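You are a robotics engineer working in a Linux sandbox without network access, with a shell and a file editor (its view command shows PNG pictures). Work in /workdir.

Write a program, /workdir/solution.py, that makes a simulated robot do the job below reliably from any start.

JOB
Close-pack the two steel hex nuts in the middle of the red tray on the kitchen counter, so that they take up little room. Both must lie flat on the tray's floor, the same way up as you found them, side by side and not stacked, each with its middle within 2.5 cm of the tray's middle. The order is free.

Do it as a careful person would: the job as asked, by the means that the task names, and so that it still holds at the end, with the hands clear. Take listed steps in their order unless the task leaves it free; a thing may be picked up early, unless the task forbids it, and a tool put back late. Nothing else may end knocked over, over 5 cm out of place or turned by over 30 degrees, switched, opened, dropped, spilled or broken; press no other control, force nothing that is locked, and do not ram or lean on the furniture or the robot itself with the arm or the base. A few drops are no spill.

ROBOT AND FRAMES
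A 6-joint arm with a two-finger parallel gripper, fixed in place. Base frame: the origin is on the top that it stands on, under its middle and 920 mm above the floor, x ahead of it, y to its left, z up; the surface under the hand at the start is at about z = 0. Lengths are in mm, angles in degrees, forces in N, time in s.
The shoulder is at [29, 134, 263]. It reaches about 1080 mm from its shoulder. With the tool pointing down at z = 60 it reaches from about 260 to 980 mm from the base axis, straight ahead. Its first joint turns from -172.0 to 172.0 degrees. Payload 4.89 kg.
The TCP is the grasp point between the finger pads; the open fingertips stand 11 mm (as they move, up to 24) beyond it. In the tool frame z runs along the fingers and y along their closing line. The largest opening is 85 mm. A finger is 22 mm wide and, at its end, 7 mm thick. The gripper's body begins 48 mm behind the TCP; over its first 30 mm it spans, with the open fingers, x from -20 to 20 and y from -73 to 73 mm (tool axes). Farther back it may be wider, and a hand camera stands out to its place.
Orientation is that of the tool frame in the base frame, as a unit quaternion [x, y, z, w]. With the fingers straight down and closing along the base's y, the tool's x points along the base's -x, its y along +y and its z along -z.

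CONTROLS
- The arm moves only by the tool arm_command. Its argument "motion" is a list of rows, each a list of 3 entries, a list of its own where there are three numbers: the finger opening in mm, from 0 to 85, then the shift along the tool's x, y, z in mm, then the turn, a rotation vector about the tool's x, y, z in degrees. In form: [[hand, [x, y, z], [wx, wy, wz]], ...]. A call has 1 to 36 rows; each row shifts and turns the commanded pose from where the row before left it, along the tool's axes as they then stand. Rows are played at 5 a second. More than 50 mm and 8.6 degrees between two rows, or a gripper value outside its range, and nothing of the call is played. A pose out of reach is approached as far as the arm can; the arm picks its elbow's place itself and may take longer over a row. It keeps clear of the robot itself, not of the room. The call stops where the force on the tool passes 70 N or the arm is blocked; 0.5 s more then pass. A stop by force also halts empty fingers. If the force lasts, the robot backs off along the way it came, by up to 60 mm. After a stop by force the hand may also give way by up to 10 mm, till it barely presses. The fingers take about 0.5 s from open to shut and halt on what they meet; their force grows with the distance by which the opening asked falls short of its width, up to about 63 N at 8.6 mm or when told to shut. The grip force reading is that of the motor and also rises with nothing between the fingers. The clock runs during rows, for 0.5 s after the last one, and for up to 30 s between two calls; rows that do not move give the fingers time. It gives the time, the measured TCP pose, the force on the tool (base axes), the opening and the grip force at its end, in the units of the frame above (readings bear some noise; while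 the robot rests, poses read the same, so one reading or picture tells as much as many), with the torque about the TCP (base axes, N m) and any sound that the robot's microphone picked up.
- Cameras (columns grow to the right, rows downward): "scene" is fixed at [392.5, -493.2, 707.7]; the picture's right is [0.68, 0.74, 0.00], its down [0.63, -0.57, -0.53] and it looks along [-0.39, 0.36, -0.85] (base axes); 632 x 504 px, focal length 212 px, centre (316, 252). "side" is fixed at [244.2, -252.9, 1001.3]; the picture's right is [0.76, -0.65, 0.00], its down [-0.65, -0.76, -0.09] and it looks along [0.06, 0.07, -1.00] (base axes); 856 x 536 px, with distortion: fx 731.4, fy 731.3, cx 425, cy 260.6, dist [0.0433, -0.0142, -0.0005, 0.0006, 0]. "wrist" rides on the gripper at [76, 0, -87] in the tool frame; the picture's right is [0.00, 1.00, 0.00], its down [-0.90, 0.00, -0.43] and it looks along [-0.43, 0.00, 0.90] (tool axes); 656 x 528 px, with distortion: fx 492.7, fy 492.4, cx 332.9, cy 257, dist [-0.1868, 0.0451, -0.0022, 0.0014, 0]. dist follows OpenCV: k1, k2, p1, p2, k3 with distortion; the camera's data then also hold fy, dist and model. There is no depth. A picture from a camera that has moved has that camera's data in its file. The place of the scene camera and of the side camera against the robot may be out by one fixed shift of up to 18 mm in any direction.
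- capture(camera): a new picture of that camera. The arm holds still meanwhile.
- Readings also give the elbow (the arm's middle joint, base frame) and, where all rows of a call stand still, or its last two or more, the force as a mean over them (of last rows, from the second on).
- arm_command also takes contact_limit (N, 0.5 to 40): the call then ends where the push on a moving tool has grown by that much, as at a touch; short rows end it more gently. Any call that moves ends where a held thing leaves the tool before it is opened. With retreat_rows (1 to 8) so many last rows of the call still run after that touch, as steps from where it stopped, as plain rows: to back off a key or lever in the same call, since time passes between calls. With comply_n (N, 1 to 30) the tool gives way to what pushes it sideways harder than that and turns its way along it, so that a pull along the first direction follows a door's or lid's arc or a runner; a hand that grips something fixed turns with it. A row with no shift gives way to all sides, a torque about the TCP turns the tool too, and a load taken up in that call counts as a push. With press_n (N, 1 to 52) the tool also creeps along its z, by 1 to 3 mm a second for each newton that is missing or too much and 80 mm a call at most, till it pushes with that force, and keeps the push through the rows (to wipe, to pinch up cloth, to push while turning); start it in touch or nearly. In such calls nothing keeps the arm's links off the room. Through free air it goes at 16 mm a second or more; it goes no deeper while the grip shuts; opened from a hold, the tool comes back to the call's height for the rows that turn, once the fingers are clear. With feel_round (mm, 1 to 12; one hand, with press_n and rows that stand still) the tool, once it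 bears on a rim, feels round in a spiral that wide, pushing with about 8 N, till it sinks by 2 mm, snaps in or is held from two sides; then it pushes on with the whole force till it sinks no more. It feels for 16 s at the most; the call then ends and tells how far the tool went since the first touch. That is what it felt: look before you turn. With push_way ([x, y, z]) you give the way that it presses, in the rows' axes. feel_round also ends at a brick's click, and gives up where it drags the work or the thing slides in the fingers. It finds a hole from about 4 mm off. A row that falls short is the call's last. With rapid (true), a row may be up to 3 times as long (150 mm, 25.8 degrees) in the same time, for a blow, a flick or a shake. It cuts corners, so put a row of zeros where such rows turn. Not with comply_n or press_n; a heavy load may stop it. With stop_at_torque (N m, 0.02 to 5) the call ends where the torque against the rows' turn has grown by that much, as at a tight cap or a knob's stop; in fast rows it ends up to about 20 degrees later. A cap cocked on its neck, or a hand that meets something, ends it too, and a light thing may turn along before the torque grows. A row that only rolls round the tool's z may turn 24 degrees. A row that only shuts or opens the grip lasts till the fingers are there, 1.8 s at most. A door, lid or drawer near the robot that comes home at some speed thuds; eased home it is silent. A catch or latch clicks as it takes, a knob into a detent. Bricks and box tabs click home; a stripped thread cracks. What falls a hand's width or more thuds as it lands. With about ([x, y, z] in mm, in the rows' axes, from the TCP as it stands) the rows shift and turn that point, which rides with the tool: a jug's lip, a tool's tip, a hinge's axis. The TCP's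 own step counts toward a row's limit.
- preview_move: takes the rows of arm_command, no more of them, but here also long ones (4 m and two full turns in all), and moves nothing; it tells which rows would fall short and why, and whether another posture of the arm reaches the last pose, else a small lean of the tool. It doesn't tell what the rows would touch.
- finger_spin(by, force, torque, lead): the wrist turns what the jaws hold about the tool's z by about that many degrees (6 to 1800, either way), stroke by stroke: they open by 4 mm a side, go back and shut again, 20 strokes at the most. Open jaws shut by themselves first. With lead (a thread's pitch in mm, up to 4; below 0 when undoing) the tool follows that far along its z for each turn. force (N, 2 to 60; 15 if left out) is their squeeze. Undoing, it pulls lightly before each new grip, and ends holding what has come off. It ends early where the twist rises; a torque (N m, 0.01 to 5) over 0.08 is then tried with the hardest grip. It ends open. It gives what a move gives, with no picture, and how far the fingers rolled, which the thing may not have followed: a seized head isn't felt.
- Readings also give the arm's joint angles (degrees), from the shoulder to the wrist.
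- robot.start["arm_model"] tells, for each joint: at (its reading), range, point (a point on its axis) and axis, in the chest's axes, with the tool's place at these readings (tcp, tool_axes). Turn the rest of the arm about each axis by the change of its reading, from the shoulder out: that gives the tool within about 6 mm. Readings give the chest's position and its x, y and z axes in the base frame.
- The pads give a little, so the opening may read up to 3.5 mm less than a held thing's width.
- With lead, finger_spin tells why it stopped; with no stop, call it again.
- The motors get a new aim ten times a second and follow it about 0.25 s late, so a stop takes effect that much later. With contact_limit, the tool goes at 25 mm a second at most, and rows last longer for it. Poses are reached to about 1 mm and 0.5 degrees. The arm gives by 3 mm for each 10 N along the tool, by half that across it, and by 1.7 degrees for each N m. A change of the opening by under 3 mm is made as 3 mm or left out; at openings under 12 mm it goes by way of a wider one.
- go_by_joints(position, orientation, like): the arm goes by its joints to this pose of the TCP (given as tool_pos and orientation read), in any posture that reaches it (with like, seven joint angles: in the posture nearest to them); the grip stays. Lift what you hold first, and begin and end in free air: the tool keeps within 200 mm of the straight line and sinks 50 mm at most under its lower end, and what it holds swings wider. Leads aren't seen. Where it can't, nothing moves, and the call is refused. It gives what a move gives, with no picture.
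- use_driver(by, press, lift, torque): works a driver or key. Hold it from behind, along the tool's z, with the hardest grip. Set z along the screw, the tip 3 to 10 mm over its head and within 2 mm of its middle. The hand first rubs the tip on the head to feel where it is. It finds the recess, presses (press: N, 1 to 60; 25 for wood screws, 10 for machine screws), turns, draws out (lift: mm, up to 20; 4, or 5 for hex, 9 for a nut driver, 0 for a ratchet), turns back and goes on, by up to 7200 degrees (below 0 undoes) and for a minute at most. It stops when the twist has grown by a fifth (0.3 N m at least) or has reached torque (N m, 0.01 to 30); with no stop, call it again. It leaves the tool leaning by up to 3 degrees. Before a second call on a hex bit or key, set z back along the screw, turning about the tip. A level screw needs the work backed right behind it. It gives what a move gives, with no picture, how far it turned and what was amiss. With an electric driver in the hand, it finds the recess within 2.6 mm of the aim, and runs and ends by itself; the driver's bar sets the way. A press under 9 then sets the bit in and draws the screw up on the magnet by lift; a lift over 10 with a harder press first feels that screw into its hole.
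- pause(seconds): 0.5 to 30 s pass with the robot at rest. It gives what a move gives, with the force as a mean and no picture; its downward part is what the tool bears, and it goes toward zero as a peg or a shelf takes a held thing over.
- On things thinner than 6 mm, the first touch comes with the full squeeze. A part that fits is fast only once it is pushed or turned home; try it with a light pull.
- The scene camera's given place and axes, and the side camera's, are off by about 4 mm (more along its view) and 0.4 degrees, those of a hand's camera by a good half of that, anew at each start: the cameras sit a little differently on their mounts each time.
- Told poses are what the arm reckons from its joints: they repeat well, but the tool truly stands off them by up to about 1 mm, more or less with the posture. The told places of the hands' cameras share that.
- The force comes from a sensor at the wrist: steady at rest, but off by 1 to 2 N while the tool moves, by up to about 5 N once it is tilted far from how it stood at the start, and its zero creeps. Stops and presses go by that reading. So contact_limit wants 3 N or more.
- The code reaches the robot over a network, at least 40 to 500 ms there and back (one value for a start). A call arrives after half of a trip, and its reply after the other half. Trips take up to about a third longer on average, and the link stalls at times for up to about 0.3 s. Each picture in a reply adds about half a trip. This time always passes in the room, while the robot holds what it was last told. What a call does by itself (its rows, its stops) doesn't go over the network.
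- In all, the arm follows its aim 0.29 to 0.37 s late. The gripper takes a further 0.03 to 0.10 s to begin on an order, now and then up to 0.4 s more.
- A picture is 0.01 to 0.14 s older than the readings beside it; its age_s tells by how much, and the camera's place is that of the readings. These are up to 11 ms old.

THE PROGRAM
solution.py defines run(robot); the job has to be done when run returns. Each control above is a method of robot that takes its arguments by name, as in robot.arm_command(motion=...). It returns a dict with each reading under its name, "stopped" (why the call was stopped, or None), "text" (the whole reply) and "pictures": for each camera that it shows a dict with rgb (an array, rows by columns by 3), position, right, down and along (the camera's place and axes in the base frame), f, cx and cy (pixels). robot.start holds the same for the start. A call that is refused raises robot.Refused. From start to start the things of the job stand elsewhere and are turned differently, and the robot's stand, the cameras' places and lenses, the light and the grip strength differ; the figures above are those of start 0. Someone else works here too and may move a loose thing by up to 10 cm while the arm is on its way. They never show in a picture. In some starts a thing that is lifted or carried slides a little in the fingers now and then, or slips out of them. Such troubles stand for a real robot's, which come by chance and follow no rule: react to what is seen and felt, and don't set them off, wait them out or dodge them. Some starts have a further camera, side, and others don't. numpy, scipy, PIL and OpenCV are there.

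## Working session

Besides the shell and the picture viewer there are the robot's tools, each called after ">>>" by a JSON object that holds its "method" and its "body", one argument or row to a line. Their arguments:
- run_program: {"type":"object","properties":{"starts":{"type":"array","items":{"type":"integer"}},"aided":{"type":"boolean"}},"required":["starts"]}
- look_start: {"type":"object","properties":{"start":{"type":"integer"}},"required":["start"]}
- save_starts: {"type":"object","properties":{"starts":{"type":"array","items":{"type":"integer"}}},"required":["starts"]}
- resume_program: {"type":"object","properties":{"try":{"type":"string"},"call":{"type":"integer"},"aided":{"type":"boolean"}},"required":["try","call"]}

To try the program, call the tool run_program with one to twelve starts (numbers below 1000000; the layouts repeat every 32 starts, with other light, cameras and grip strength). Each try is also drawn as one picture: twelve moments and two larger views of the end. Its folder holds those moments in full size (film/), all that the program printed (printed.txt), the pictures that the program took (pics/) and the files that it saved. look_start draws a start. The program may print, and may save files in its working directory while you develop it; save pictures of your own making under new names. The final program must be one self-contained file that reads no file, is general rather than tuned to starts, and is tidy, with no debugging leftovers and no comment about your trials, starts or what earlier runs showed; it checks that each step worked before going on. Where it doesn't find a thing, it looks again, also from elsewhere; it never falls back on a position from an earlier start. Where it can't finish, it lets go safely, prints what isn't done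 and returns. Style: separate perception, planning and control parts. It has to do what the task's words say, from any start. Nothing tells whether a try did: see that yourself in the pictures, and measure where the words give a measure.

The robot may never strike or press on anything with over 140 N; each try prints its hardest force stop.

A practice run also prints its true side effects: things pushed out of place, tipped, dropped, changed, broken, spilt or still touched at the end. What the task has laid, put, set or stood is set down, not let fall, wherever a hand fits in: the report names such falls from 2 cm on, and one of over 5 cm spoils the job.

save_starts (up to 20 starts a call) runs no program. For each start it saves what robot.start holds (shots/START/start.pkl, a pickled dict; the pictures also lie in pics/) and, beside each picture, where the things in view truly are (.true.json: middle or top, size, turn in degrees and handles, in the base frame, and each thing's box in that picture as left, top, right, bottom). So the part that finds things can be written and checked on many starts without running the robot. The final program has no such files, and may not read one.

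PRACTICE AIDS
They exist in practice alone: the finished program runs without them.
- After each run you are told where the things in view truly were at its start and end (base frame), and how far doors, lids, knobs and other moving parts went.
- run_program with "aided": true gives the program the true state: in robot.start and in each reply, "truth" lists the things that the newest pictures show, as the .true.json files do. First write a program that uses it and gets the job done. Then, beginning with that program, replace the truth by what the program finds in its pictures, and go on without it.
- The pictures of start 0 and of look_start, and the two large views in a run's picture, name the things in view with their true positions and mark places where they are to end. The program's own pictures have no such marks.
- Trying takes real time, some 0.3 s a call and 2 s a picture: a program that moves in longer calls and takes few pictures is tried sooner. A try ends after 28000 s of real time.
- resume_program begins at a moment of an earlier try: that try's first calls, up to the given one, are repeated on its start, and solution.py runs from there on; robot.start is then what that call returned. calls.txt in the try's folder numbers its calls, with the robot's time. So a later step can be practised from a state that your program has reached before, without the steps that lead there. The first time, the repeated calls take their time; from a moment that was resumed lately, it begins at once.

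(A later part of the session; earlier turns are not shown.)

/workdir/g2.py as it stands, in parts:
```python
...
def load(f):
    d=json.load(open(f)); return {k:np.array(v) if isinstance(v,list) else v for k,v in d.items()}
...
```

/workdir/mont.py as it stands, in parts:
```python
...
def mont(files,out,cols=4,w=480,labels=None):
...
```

```bash
cd /workdir; ls; ls runs; ls runs/004_start2 runs/004_start2/pics | head -60; cat probe_head.py; cat geo.py; cat mont.py
```

```text
g2.py
geo.py
m1.png
m2.png
m3.png
mont.py
pics
probe2.py
probe_head.py
runs
shots
solution.py
start0
summ.py
003_start6
004_start0
004_start10
004_start2
004_start9
005_start0
007_start0
008_start0
008_start32
009_start0
009_start32
009_start64
010_start32
runs/004_start2:
calls.txt
film
film.png
log.pkl
pics
printed.txt
solution.py

runs/004_start2/pics:
000_scene.json
000_scene.png
000_side.json
000_side.png
000_wrist.json
000_wrist.png
003_wrist.json
003_wrist.png
006_wrist.json
006_wrist.png
009_wrist.json
009_wrist.png
014_wrist.json
014_wrist.png
016_wrist.json
016_wrist.png
020_wrist.json
020_wrist.png
023_wrist.json
023_wrist.png
027_wrist.json
027_wrist.png
029_wrist.json
029_wrist.png
034_wrist.json
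034_wrist.png
037_wrist.json
037_wrist.png
040_wrist.json
040_wrist.png
044_wrist.json
044_wrist.png
048_wrist.json
048_wrist.png
050_wrist.json
050_wrist.png
055_wrist.json
055_wrist.png
057_wrist.json
057_wrist.png
061_wrist.json
061_wrist.png
065_wrist.json
065_wrist.png
068_wrist.json
068_wrist.png
071_wrist.json
071_wrist.png
073_wrist.json
073_wrist.png
import numpy as np, pickle
from scipy.spatial.transform import Rotation as Rot

def down(yaw):
    return Rot.from_euler('z', yaw, degrees=True) * Rot.from_matrix(np.diag([-1., 1, -1]))
def reach(w): return 24.3-57+np.sqrt(57**2-((w-12)/2)**2)
LOG=[]
class Arm:
    def __init__(s, robot):
        s.r = robot; s.last = robot.start; s.grip = 85
    def pose(s):
        return np.array(s.last['tool_pos']), Rot.from_quat(s.last['orientation'])
    def say(s,tag):
        l=s.last
        print(tag,l['t'],l['tool_pos'],l['force'],'w',l['gripper_width'],l['finger_force'],'j',l['joint angles'],l['elbow'],l['stopped'],[x for x in l['text'].split('\n') if 'sound' in x or 'hear' in x])
    def path(s, poses, step=35, settle=1, **kw):
        p0, R0 = s.pose(); rows=[]
        for p,R in poses:
            p=np.array(p,float)
            if R is None: R = R0
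            w = (R0.inv() * R).as_rotvec()
            n = int(max(1, np.ceil(np.linalg.norm(p - p0) / step), np.ceil(np.degrees(np.linalg.norm(w)) / 8)))
            for i in range(n):
                Ri = R0 * Rot.from_rotvec(w * i / n)
                rows.append([s.grip, Ri.inv().apply((p - p0) / n).tolist(), np.degrees(w / n).tolist()])
            p0,R0=p,R
        rows += [[s.grip, [0, 0, 0], [0, 0, 0]]] * settle
        for i in range(0,len(rows),36):
            s.last = s.r.arm_command(motion=rows[i:i+36], **kw)
        s.say('MOVE')
    def move(s,p,R=None,**kw): s.path([(p,R)],**kw)
    def hand(s,*ws):
        s.grip=ws[-1]
        s.last=s.r.arm_command(motion=[[w,[0,0,0],[0,0,0]] for w in ws]+[[s.grip,[0,0,0],[0,0,0]]]); s.say('HAND')
    def look(s,tag):
        r=s.r.capture(camera='wrist')
        LOG.append(dict(tag=tag,pic=r['pictures']['wrist'],truth=r['truth'],pos=s.last['tool_pos'],quat=s.last['orientation'],w=s.last['gripper_width']))
        pickle.dump(LOG,open('log.pkl','wb'))
        nuts=[t for t in r['truth'] if t['name']=='axle nut']
        tray=[t for t in r['truth'] if t['name']=='glass tray']
        print('LOOK',tag,[(n['centre'],n['yaw'],n['tilt']) for n in nuts],[(t.get('top',t.get('centre')),t['yaw']) for t in tray][:1])
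        return nuts,tray

def run(robot):
    a = Arm(robot)
    tray = [t for t in robot.start['truth'] if t['name'] == 'glass tray'][0]
    c = np.array(tray.get('top', tray.get('centre')), float)[:2]
    ax=np.array([60.,0]); p,_=a.pose()
    b0=min(0,np.arctan2(p[1],p[0]-60)); ov=c+[-45,0]; b1=np.arctan2(ov[1],ov[0]-60)
    way=[([*(ax+410*np.array([np.cos(b),np.sin(b)])),max(p[2],270) if i==0 else 270],down(0)) for i,b in enumerate(np.linspace(b0,b1,5))]
    a.path(way[:1]); a.path(way[1:]+[([*ov,270],down(0))])
    for it in range(6):
        nuts,tray=a.look('over')
        c=np.array(tray[0].get('top', tray[0].get('centre')), float)[:2]
        nuts.sort(key=lambda n:n['centre'][1])
        slots=[c+[0,-17],c+[0,17]]
        todo=[(n,s) for n,s in zip(nuts,slots) if np.linalg.norm(n['centre'][:2]-s)>3]
        if not todo: break
        n,slot=todo[0]
        q=np.array(n['centre'][:2]); yaw=(n['yaw']-90+30)%60-30
        a.grip=42
        if it==0:
            a.move([*q,80],down(yaw+(60 if yaw<0 else -60))); a.look('hover2')
        a.move([*q,80],down(yaw)); ns,_=a.look('hover')
        if not ns or min(np.linalg.norm(m['centre'][:2]-q) for m in ns)>2:
            a.grip=85; a.move([*(c+[-45,0]),270],down(0)); continue
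        a.move([*q,45],down(yaw))
        a.move([*q,20],down(yaw),step=2,settle=0,contact_limit=4)
        fl=a.pose()[0][2]-reach(42); print('floor',fl)
        zg=fl+reach(19)+1.5
        a.move([*q,zg],down(yaw)); a.look('low')
        a.hand(30,22,14,14)
        a.look('grip')
        a.move([*q,zg+15],down(yaw),step=8)
        a.move([*slot,zg+15],down(0),step=15)
        a.look('carried')
        if a.last['gripper_width']>15.5:
            a.move([*slot,zg-4],down(0),step=2,settle=0,contact_limit=4)
            a.hand(25,25)
            a.look('released')
        a.move([*a.pose()[0][:2],60],down(0))
        a.grip=85
        a.move([*(c+[-45,0]),270],down(0))
    a.grip=64
    a.move([*c,80],down(0)); a.look('pair')
    a.move([*c,fl+reach(37)+1.5],down(0),step=5,contact_limit=4); a.look('pairlow')
    a.hand(58,54,50,46,42,39,36); a.look('pinched')
    a.hand(46,46)
    a.move([*c,80],down(0),step=15); a.look('packed')
    a.grip=85
    a.move([*(c+[-45,0]),270],down(0)); a.look('over')
import pickle,numpy as np,cv2
def cam(s,c): return pickle.load(open(f'shots/{s}/start.pkl','rb'))['pictures'][c]
def ray(p,uv):
    K=np.array([[p['f'],0,p['cx']],[0,p.get('fy',p['f']),p['cy']],[0,0,1]])
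    n=cv2.undistortPoints(np.array([[uv]],float),K,np.array(p.get('dist',np.zeros(5)),float))[0,0]
    return n[0]*p['right']+n[1]*p['down']+p['along']
def on(p,uv,ax,v):
    d=ray(p,uv); return np.round(p['position']+d*(v-p['position'][ax])/d[ax])
def proj(p,X):
    K=np.array([[p['f'],0,p['cx']],[0,p.get('fy',p['f']),p['cy']],[0,0,1]])
    c=(np.array(X,float)-p['position'])@np.array([p['right'],p['down'],p['along']]).T
    return cv2.projectPoints(c.reshape(-1,3),np.zeros(3),np.zeros(3),K,np.array(p.get('dist',np.zeros(5)),float))[0][:,0]
if __name__=='__main__':
    k=950/350
    p=cam(0,'scene'); f=lambda u,v:(u/k+250,v/k)
    print('right foot',on(p,f(503,622),2,0),'left foot',on(p,f(230,450),2,0))
    for y in (190,205,220):
        print(y,'shelf R',on(p,f(630,447),1,y),'shelf L',on(p,f(238,262),1,y),'upper R',on(p,f(940,55),1,y))
    p=cam(32,'scene'); f=lambda u,v:((u-950)/k+200,v/k)
    print('right foot',on(p,f(1712,632),2,0),'left foot',on(p,f(1411,442),2,0))
    for y in (190,205,220):
        print(y,'shelf R',on(p,f(1885,445),1,y),'shelf L',on(p,f(1440,255),1,y))
    p=cam(32,'side'); f=lambda u,v:((u-850)*856/850,v*856/850)
    print('right foot',on(p,f(1296,116),2,0),'left foot',on(p,f(1035,78),2,0),'dish post',on(p,f(1430,378),2,0),'pole',on(p,f(1038,232),2,100))
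    import json
    for s in (0,32,7,13):
      for c in ('scene','side','wrist'):
        for t in json.load(open(f'shots/{s}/pics/000_{c}.true.json'))['things']:
            if 'rack' in t['name']: print(t)
import cv2,numpy as np,sys
def mont(files,out,cols=4,w=480,labels=None):
    ims=[]
    for i,f in enumerate(files):
        im=cv2.imread(f) if isinstance(f,str) else f
        im=cv2.resize(im,(w,int(w*im.shape[0]/im.shape[1])),interpolation=cv2.INTER_AREA if w<im.shape[1] else cv2.INTER_CUBIC)
        cv2.putText(im,str(labels[i]) if labels else (f if isinstance(f,str) else str(i)),(3,14),0,0.45,(0,255,255),1)
        ims.append(im)
    h=max(i.shape[0] for i in ims)
    ims=[np.pad(i,((0,h-i.shape[0]),(0,0),(0,0))) for i in ims]
    while len(ims)%cols: ims.append(np.zeros_like(ims[0]))
    cv2.imwrite(out,np.vstack([np.hstack(ims[i:i+cols]) for i in range(0,len(ims),cols)]))
if __name__=='__main__':
    mont(sys.argv[4:],sys.argv[1],int(sys.argv[2]),int(sys.argv[3]))
```

```bash
cd /workdir; cat runs/004_start2/printed.txt | cut -c1-220; echo ------; cat runs/004_start9/printed.txt | cut -c1-220 | tail -30
```

```text
MOVE 2.0 [461.7, -85.2, 282.4] [-0.3, 0.6, 0.1] w 85.2 0.0 j [-31.0, -9.6, 0.0, 123.3, 113.8, 90.0, -31.0] [3.2, 42.0, 682.1] None []
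MOVE 5.0 [385.1, -340.3, 269.8] [0.0, 1.3, 0.5] w 85.2 0.0 j [-62.8, 0.2, 0.0, 116.5, 116.6, 90.0, -62.8] [67.1, 2.0, 687.8] None []
LOOK over [([390.0, -260.0, 8.0], 15.0, 0), ([390.0, -420.0, 8.0], 45.0, 0)] [([430.0, -340.0, 4.0], 90.0)]
MOVE 7.4 [389.9, -420.3, 80.7] [-0.2, 0.9, 0.9] w 42.4 0.1 j [-66.4, 26.7, 0.0, 118.2, 145.1, 89.9, -21.4] [142.8, -172.1, 643.2] None []
LOOK hover2 [([390.0, -260.0, 8.0], 15.0, 0), ([390.0, -420.0, 8.0], 45.0, 0)] [([430.0, -340.0, 4.0], 90.0)]
MOVE 10.2 [389.8, -420.4, 79.9] [-0.3, 0.5, 1.0] w 42.4 0.0 j [-66.4, 26.8, 0.0, 118.0, 144.8, 90.1, -81.3] [143.1, -173.0, 641.8] None []
LOOK hover [([390.0, -260.0, 8.0], 15.0, 0), ([390.0, -420.0, 8.0], 45.0, 0)] [([430.0, -340.0, 4.0], 90.0)]
MOVE 11.6 [389.5, -419.6, 45.0] [-0.2, 0.3, 1.0] w 42.4 0.0 j [-66.4, 31.2, 0.0, 118.7, 149.9, 90.1, -81.2] [155.1, -198.9, 627.1] None []
MOVE 14.7 [390.3, -420.0, 26.0] [-0.1, 0.4, 1.0] w 42.4 0.0 j [-66.3, 33.9, 0.0, 118.7, 152.5, 90.1, -81.2] [161.0, -213.9, 615.9] stopped in row 12: the force on the tool changed by as much as was asked; the commanded p
floor 3.7090916605299213
MOVE 15.9 [389.7, -419.8, 29.7] [0.1, 0.6, 0.1] w 42.4 0.0 j [-66.5, 33.3, 0.0, 118.9, 152.1, 89.7, -81.8] [158.8, -210.9, 618.2] None []
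LOOK low [([390.0, -260.0, 8.0], 15.0, 0), ([390.0, -420.0, 8.0], 45.0, 0)] [([430.0, -340.0, 4.0], 90.0)]
HAND 18.1 [389.8, -419.8, 29.5] [-0.2, 0.6, 0.3] w 19.2 19.6 j [-66.5, 33.3, 0.0, 118.8, 152.1, 89.7, -81.8] [158.8, -210.9, 618.2] None []
LOOK grip [([390.0, -260.0, 8.0], 15.0, 0), ([390.0, -420.0, 8.0], 45.0, 0)] [([430.0, -340.0, 4.0], 90.0)]
MOVE 19.7 [389.8, -419.7, 44.2] [-0.4, 0.9, -0.2] w 19.2 19.8 j [-66.3, 31.4, 0.0, 118.7, 150.1, 90.2, -81.0] [156.0, -199.9, 626.1] None []
MOVE 21.7 [429.8, -357.3, 44.8] [-0.5, 0.1, -0.3] w 19.2 20.1 j [-59.3, 29.7, 0.0, 122.2, 152.0, 89.5, -59.5] [173.2, -176.9, 632.0] None []
LOOK carried [([390.0, -260.0, 8.0], 15.0, 0), ([430.0, -357.0, 23.0], 30.0, 0)] [([430.0, -340.0, 4.0], 90.0)]
MOVE 24.7 [430.1, -357.6, 29.6] [-0.3, 0.7, 0.9] w 19.2 20.1 j [-59.1, 31.9, 0.0, 122.1, 154.1, 90.1, -59.2] [180.8, -189.0, 623.9] stopped in row 10: the force on the tool changed by as much as was asked; the commanded 
HAND 26.3 [430.1, -357.6, 29.6] [-0.4, 0.6, 0.5] w 25.2 0.0 j [-59.1, 31.9, 0.0, 122.1, 154.1, 90.1, -59.2] [180.8, -189.0, 623.9] None []
LOOK released [([390.0, -260.0, 8.0], 15.0, 0), ([430.0, -357.0, 8.0], 30.0, 0)] [([430.0, -340.0, 4.0], 90.0)]
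MOVE 27.7 [430.1, -357.5, 59.9] [-0.3, 0.0, 0.6] w 25.2 0.1 j [-59.1, 27.7, 0.0, 121.5, 148.8, 90.1, -58.7] [167.9, -166.0, 639.0] None []
MOVE 30.1 [385.1, -339.3, 269.8] [0.1, 0.3, -0.4] w 85.2 0.0 j [-62.8, -0.1, 0.0, 116.9, 117.1, 89.9, -63.0] [66.0, 3.9, 688.2] None []
LOOK over [([390.0, -260.0, 8.0], 15.0, 0), ([430.0, -357.0, 8.0], 30.0, 0)] [([430.0, -340.0, 4.0], 90.0)]
MOVE 32.5 [388.8, -259.7, 80.8] [0.3, 0.5, -0.1] w 42.0 0.1 j [-56.8, 16.1, 0.0, 136.4, 152.2, 90.2, -41.7] [130.0, -95.1, 671.0] None []
LOOK hover [([390.0, -260.0, 8.0], 15.0, 0), ([430.0, -357.0, 8.0], 30.0, 0)] [([430.0, -340.0, 4.0], 90.0)]
MOVE 34.1 [390.2, -260.3, 44.9] [0.0, 0.3, -0.4] w 42.0 0.0 j [-57.0, 22.7, 0.0, 137.3, 160.1, 89.7, -41.8] [155.0, -134.0, 655.0] None []
MOVE 37.2 [390.3, -260.5, 26.0] [-0.1, 0.5, 0.9] w 42.0 0.3 j [-56.7, 26.3, 0.0, 137.3, 163.6, 90.2, -41.6] [169.1, -153.1, 643.9] stopped in row 12: the force on the tool changed by as much as was asked; the commanded p
floor 3.7090916605299213
MOVE 38.4 [389.6, -259.4, 29.2] [0.5, 0.6, 0.5] w 42.0 0.1 j [-56.7, 25.6, 0.0, 137.5, 163.2, 90.2, -42.1] [167.0, -150.1, 645.9] None []
LOOK low [([390.0, -260.0, 8.0], 15.0, 0), ([430.0, -357.0, 8.0], 30.0, 0)] [([430.0, -340.0, 4.0], 90.0)]
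HAND 40.8 [389.6, -259.4, 29.2] [0.1, 0.8, 0.8] w 18.8 17.8 j [-56.7, 25.6, 0.0, 137.5, 163.1, 90.2, -42.1] [167.0, -150.1, 645.9] None []
LOOK grip [([390.0, -260.0, 8.0], 15.0, 0), ([430.0, -357.0, 8.0], 30.0, 0)] [([430.0, -340.0, 4.0], 90.0)]
MOVE 42.4 [390.2, -260.3, 44.9] [-0.1, 1.2, 0.2] w 18.8 17.6 j [-57.0, 22.6, 0.0, 137.1, 159.5, 89.8, -41.9] [155.0, -133.1, 654.9] None []
MOVE 44.4 [430.1, -323.1, 44.0] [-0.7, 0.8, 0.3] w 18.8 17.5 j [-57.0, 28.1, 0.0, 126.0, 154.3, 89.9, -56.8] [174.9, -164.0, 638.0] None []
LOOK carried [([431.0, -323.0, 23.0], 30.0, 0), ([430.0, -357.0, 8.0], 30.0, 0)] [([430.0, -340.0, 4.0], 90.0)]
MOVE 47.3 [430.1, -323.0, 29.2] [-0.6, 0.2, 0.6] w 18.8 17.8 j [-57.0, 30.3, 0.0, 125.8, 155.9, 89.9, -57.1] [183.0, -176.1, 630.0] stopped in row 10: the force on the tool changed by as much as was asked; the commanded 
HAND 48.9 [430.1, -323.0, 29.2] [-0.4, 0.6, 0.0] w 25.2 0.0 j [-57.0, 30.3, 0.0, 125.8, 155.9, 89.9, -57.1] [183.0, -176.1, 630.0] None []
LOOK released [([430.0, -361.0, 8.0], 31.0, 0), ([430.0, -323.0, 8.0], 30.0, 0)] [([430.0, -340.0, 4.0], 90.0)]
MOVE 50.3 [429.9, -322.9, 59.9] [-0.6, 0.3, 0.3] w 25.2 0.1 j [-57.0, 25.7, 0.0, 125.5, 151.1, 89.9, -57.1] [166.1, -151.0, 646.0] None []
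MOVE 52.7 [386.4, -338.9, 270.4] [-0.4, 0.7, 0.1] w 85.2 0.1 j [-62.5, 0.1, 0.0, 116.5, 116.6, 90.2, -62.6] [67.1, 2.0, 688.0] None []
LOOK over [([430.0, -361.0, 8.0], 31.0, 0), ([430.0, -323.0, 8.0], 30.0, 0)] [([430.0, -340.0, 4.0], 90.0)]
MOVE 55.1 [430.2, -361.4, 79.8] [-0.3, 0.9, 0.1] w 42.0 0.0 j [-59.4, 25.2, 0.0, 121.0, 146.4, 89.8, -60.1] [158.0, -152.0, 647.9] None []
LOOK hover [([430.0, -361.0, 8.0], 31.0, 0), ([430.0, -323.0, 8.0], 30.0, 0)] [([430.0, -340.0, 4.0], 90.0)]
MOVE 56.5 [429.6, -361.0, 45.3] [-0.1, 0.6, 0.3] w 42.0 0.0 j [-59.2, 29.9, 0.0, 121.3, 151.0, 90.4, -60.3] [174.9, -178.0, 631.0] None []
MOVE 59.4 [429.7, -361.1, 29.2] [0.0, 0.7, 0.7] w 42.0 0.1 j [-59.4, 32.1, 0.0, 121.7, 153.9, 89.9, -60.2] [181.0, -190.9, 623.1] stopped in row 11: the force on the tool changed by as much as was asked; the commanded po
floor 6.909091660529921
MOVE 60.5 [429.7, -361.1, 32.2] [-0.5, 0.7, -0.5] w 42.0 0.0 j [-59.4, 31.7, 0.0, 121.7, 153.5, 90.0, -60.2] [180.1, -187.9, 625.0] None []
LOOK low [([430.0, -361.0, 8.0], 31.0, 0), ([430.0, -323.0, 8.0], 30.0, 0)] [([430.0, -340.0, 4.0], 90.0)]
HAND 63.2 [429.7, -361.1, 32.1] [-0.3, 0.7, -0.4] w 19.2 20.2 j [-59.4, 31.7, 0.0, 121.7, 153.5, 90.0, -60.2] [180.1, -187.9, 625.0] None []
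LOOK grip [([430.0, -361.0, 8.0], 31.0, 0), ([430.0, -323.0, 8.0], 30.0, 0)] [([430.0, -340.0, 4.0], 90.0)]
MOVE 64.8 [430.0, -361.3, 48.3] [-0.5, 0.2, -0.2] w 19.2 19.9 j [-59.4, 29.5, 0.0, 121.5, 151.1, 90.0, -60.7] [173.0, -176.1, 633.1] None []
MOVE 66.0 [430.6, -356.7, 48.0] [-0.5, 0.2, -0.2] w 19.2 19.8 j [-59.0, 29.3, 0.0, 121.8, 150.9, 90.0, -59.1] [173.0, -174.9, 633.9] None []
LOOK carried [([431.0, -357.0, 24.0], 30.0, 0), ([430.0, -323.0, 8.0], 30.0, 0)] [([430.0, -340.0, 4.0], 90.0)]
MOVE 69.0 [430.1, -357.0, 32.3] [-0.2, 0.6, 0.7] w 19.2 19.9 j [-59.1, 31.5, 0.0, 122.0, 153.3, 90.0, -59.2] [180.0, -187.1, 624.9] stopped in row 10: the force on the tool changed by as much as was asked; the commanded 
HAND 70.6 [430.1, -357.0, 32.3] [-0.4, 0.5, 0.1] w 25.2 0.1 j [-59.1, 31.5, 0.0, 122.0, 153.2, 90.0, -59.2] [180.0, -187.1, 624.9] None []
LOOK released [([430.0, -357.0, 8.0], 30.0, 0), ([430.0, -323.0, 8.0], 30.0, 0)] [([430.0, -340.0, 4.0], 90.0)]
MOVE 72.1 [429.2, -356.4, 59.5] [-0.1, 0.8, 0.2] w 25.2 0.0 j [-59.1, 27.6, 0.0, 122.2, 150.0, 90.0, -58.7] [166.9, -165.0, 640.2] None []
MOVE 74.5 [385.8, -339.5, 271.0] [-0.3, 0.5, -0.4] w 85.2 0.1 j [-62.5, 0.1, 0.0, 116.4, 116.4, 90.4, -62.5] [66.9, 2.0, 688.0] None []
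LOOK over [([430.0, -357.0, 8.0], 30.0, 0), ([430.0, -323.0, 8.0], 30.0, 0)] [([430.0, -340.0, 4.0], 90.0)]
MOVE 76.9 [430.6, -340.2, 79.8] [-0.2, 0.4, 0.3] w 64.0 0.1 j [-58.0, 24.0, 0.0, 123.2, 147.1, 89.9, -58.1] [157.0, -143.0, 651.0] None []
LOOK pair [([430.0, -357.0, 8.0], 30.0, 0), ([430.0, -323.0, 8.0], 30.0, 0)] [([430.0, -340.0, 4.0], 90.0)]
MOVE 80.2 [430.3, -339.9, 31.6] [-0.1, 0.7, 0.1] w 64.0 0.1 j [-58.0, 30.7, 0.0, 124.0, 154.6, 89.9, -58.1] [180.9, -180.9, 627.9] None []
LOOK pairlow [([430.0, -357.0, 8.0], 30.0, 0), ([430.0, -323.0, 8.0], 30.0, 0)] [([430.0, -340.0, 4.0], 90.0)]
HAND 83.0 [429.9, -340.5, 34.5] [0.5, 0.3, 6.8] w 36.4 1.0 j [-58.2, 30.3, 0.0, 124.1, 154.4, 89.7, -58.3] [178.8, -179.2, 629.9] None []
LOOK pinched [([430.0, -350.0, 8.0], 30.0, 0), ([430.0, -331.0, 8.0], 30.0, 0)] [([430.0, -340.0, 4.0], 90.0)]
HAND 85.2 [429.9, -340.5, 34.7] [0.2, 0.2, 0.5] w 46.4 0.0 j [-58.2, 30.3, 0.0, 124.0, 154.2, 89.8, -58.3] [179.0, -178.0, 630.0] None []
MOVE 87.0 [430.2, -338.9, 77.3] [-0.7, 0.9, -0.2] w 46.4 0.1 j [-57.8, 24.2, 0.0, 123.4, 147.7, 90.3, -57.4] [158.9, -143.9, 651.1] None []
LOOK packed [([430.0, -350.0, 8.0], 30.0, 0), ([430.0, -331.0, 8.0], 30.0, 0)] [([430.0, -340.0, 4.0], 90.0)]
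MOVE 89.5 [384.0, -340.5, 269.3] [-0.3, 0.6, -0.5] w 85.2 0.0 j [-62.9, 0.0, 0.0, 116.8, 117.0, 90.2, -63.0] [66.1, 3.0, 688.1] None []
LOOK over [([430.0, -350.0, 8.0], 30.0, 0), ([430.0, -331.0, 8.0], 30.0, 0)] [([430.0, -340.0, 4.0], 90.0)]
------
LOOK over [([480.0, -361.0, 8.0], 31.0, 0), ([481.0, -323.0, 8.0], 30.0, 0)] [([480.0, -340.0, 4.0], 90.0)]
MOVE 51.9 [480.7, -360.0, 79.5] [0.0, -0.2, 0.1] w 42.1 0.1 j [-54.7, 28.7, 0.0, 114.6, 143.0, 89.8, -55.6] [184.0, -162.1, 636.1] None []
LOOK hover [([480.0, -361.0, 8.0], 31.0, 0), ([481.0, -323.0, 8.0], 30.0, 0)] [([480.0, -340.0, 4.0], 90.0)]
MOVE 53.1 [479.9, -362.1, 45.2] [0.4, 0.7, 0.0] w 42.1 0.0 j [-54.9, 32.8, 0.0, 115.4, 148.6, 89.8, -55.8] [198.1, -183.9, 620.1] None []
MOVE 55.9 [480.1, -361.5, 29.6] [-0.2, 0.2, 0.9] w 42.1 0.5 j [-54.6, 34.9, 0.0, 115.4, 150.4, 90.3, -55.6] [207.0, -194.0, 612.1] stopped in row 11: the force on the tool changed by as much as was asked; the commanded p
floor 7.309091660529923
MOVE 57.0 [479.7, -360.7, 33.0] [0.0, 0.2, 0.0] w 42.1 0.0 j [-54.8, 34.4, 0.0, 115.3, 149.4, 89.8, -55.8] [203.8, -192.0, 614.0] None []
LOOK low [([480.0, -361.0, 8.0], 31.0, 0), ([481.0, -323.0, 8.0], 31.0, 0)] [([480.0, -340.0, 4.0], 90.0)]
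HAND 59.5 [479.7, -360.7, 33.0] [0.1, 0.1, 0.2] w 19.1 22.7 j [-54.8, 34.4, 0.0, 115.3, 149.4, 89.8, -55.8] [203.8, -192.0, 614.0] None []
LOOK grip [([480.0, -360.0, 8.0], 31.0, 0), ([481.0, -323.0, 8.0], 31.0, 0)] [([480.0, -340.0, 4.0], 90.0)]
MOVE 60.9 [479.4, -360.8, 48.0] [-0.2, 0.3, -0.5] w 19.1 22.0 j [-54.6, 32.4, 0.0, 115.4, 148.0, 90.3, -55.5] [198.0, -182.1, 621.9] None []
MOVE 62.0 [480.7, -356.9, 47.8] [0.0, 0.4, -0.1] w 19.1 22.3 j [-54.5, 32.3, 0.0, 115.8, 148.2, 89.7, -54.5] [197.0, -181.0, 622.0] None []
LOOK carried [([481.0, -356.0, 22.0], 30.0, 0), ([481.0, -323.0, 8.0], 31.0, 0)] [([480.0, -340.0, 4.0], 90.0)]
MOVE 64.6 [479.8, -357.5, 33.8] [0.2, 0.4, 1.2] w 18.9 22.6 j [-54.6, 34.0, 0.0, 115.9, 150.1, 89.7, -54.6] [203.0, -190.1, 615.0] stopped in row 10: the force on the tool changed by as much as was asked; the commanded p
HAND 66.0 [479.9, -357.5, 33.8] [0.4, 0.4, 0.4] w 25.3 0.1 j [-54.4, 34.1, 0.0, 115.8, 149.9, 90.2, -54.4] [204.1, -190.0, 615.1] None []
LOOK released [([480.0, -357.0, 8.0], 30.0, 0), ([481.0, -323.0, 8.0], 31.0, 0)] [([480.0, -340.0, 4.0], 90.0)]
MOVE 67.2 [479.8, -357.5, 60.4] [-0.3, 0.1, -0.7] w 25.3 0.1 j [-54.6, 30.7, 0.0, 115.4, 145.9, 89.7, -54.6] [192.3, -172.9, 628.1] None []
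MOVE 69.5 [435.4, -339.3, 269.6] [0.0, 0.4, -0.6] w 85.1 0.0 j [-57.4, 5.1, 0.0, 111.4, 116.4, 90.2, -57.3] [86.0, -27.9, 686.0] None []
LOOK over [([480.0, -357.0, 8.0], 30.0, 0), ([481.0, -323.0, 8.0], 31.0, 0)] [([480.0, -340.0, 4.0], 90.0)]
MOVE 71.8 [480.9, -340.0, 80.2] [-0.2, 0.1, 0.2] w 64.4 0.0 j [-53.4, 27.3, 0.0, 117.1, 144.5, 89.8, -53.3] [182.0, -151.9, 641.1] None []
LOOK pair [([480.0, -357.0, 8.0], 30.0, 0), ([481.0, -323.0, 8.0], 31.0, 0)] [([480.0, -340.0, 4.0], 90.0)]
MOVE 74.8 [480.0, -340.3, 31.9] [-0.2, 0.3, 0.6] w 64.4 0.1 j [-53.5, 33.5, 0.0, 117.8, 151.4, 89.8, -53.4] [205.1, -184.0, 617.2] None []
LOOK pairlow [([480.0, -357.0, 8.0], 30.0, 0), ([481.0, -323.0, 8.0], 31.0, 0)] [([480.0, -340.0, 4.0], 90.0)]
HAND 77.7 [479.6, -340.6, 34.8] [-0.2, -0.9, 7.0] w 36.3 1.4 j [-53.5, 33.1, 0.0, 117.8, 151.1, 89.9, -53.4] [204.2, -182.0, 618.9] None []
LOOK pinched [([480.0, -350.0, 8.0], 30.0, 0), ([481.0, -331.0, 9.0], 30.0, 1)] [([480.0, -340.0, 4.0], 90.0)]
HAND 79.7 [479.6, -340.5, 35.1] [-0.2, -0.1, -0.1] w 46.0 0.1 j [-53.5, 33.1, 0.0, 117.7, 150.8, 89.9, -53.4] [204.2, -182.0, 618.9] None []
MOVE 81.3 [479.9, -339.6, 77.1] [0.2, 0.3, -0.4] w 46.0 0.0 j [-53.4, 27.7, 0.0, 117.2, 145.0, 89.9, -53.3] [182.9, -154.0, 638.8] None []
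LOOK packed [([480.0, -351.0, 8.0], 30.0, 0), ([481.0, -331.0, 8.0], 30.0, 0)] [([480.0, -340.0, 4.0], 90.0)]
MOVE 83.5 [435.9, -339.4, 270.3] [-0.1, 0.4, -0.2] w 85.1 0.1 j [-57.3, 5.1, 0.0, 111.3, 116.3, 90.3, -57.3] [86.0, -27.9, 686.0] None []
LOOK over [([480.0, -351.0, 8.0], 30.0, 0), ([481.0, -331.0, 8.0], 30.0, 0)] [([480.0, -340.0, 4.0], 90.0)]
```

```bash
cd /workdir; python3 -c "
import pickle,cv2
from mont import mont
L=pickle.load(open('runs/004_start2/log.pkl','rb'))
print([l['tag'] for l in L]); print({k:v for k,v in L[0]['pic'].items() if k!='rgb'})
idx=[0,1,2,3,4,5,6,7,11,12,13,len(L)-5,len(L)-4,len(L)-3,len(L)-2,len(L)-1]
mont([L[i]['pic']['rgb'][:,:,::-1].copy() for i in idx],'m1.png',4,480,[L[i]['tag'] for i in idx])
"
```

```text
['over', 'hover2', 'hover', 'low', 'grip', 'carried', 'released', 'over', 'hover', 'low', 'grip', 'carried', 'released', 'over', 'hover', 'low', 'grip', 'carried', 'released', 'over', 'pair', 'pairlow', 'pinched', 'packed', 'over']
{'position': array([ 308.9, -340.4,  356.8]), 'right': array([2.e-04, 1.e+00, 9.e-04]), 'down': array([ 9.030e-01, -6.000e-04,  4.296e-01]), 'along': array([ 4.296e-01,  8.000e-04, -9.030e-01]), 'f': 492.7, 'cx': 332.9, 'cy': 257.0, 'fy': 492.4, 'dist': array([-0.1868,  0.0451, -0.0022,  0.0014,  0.    ]), 'model': 'radial', 'age_s': 0.031}
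```

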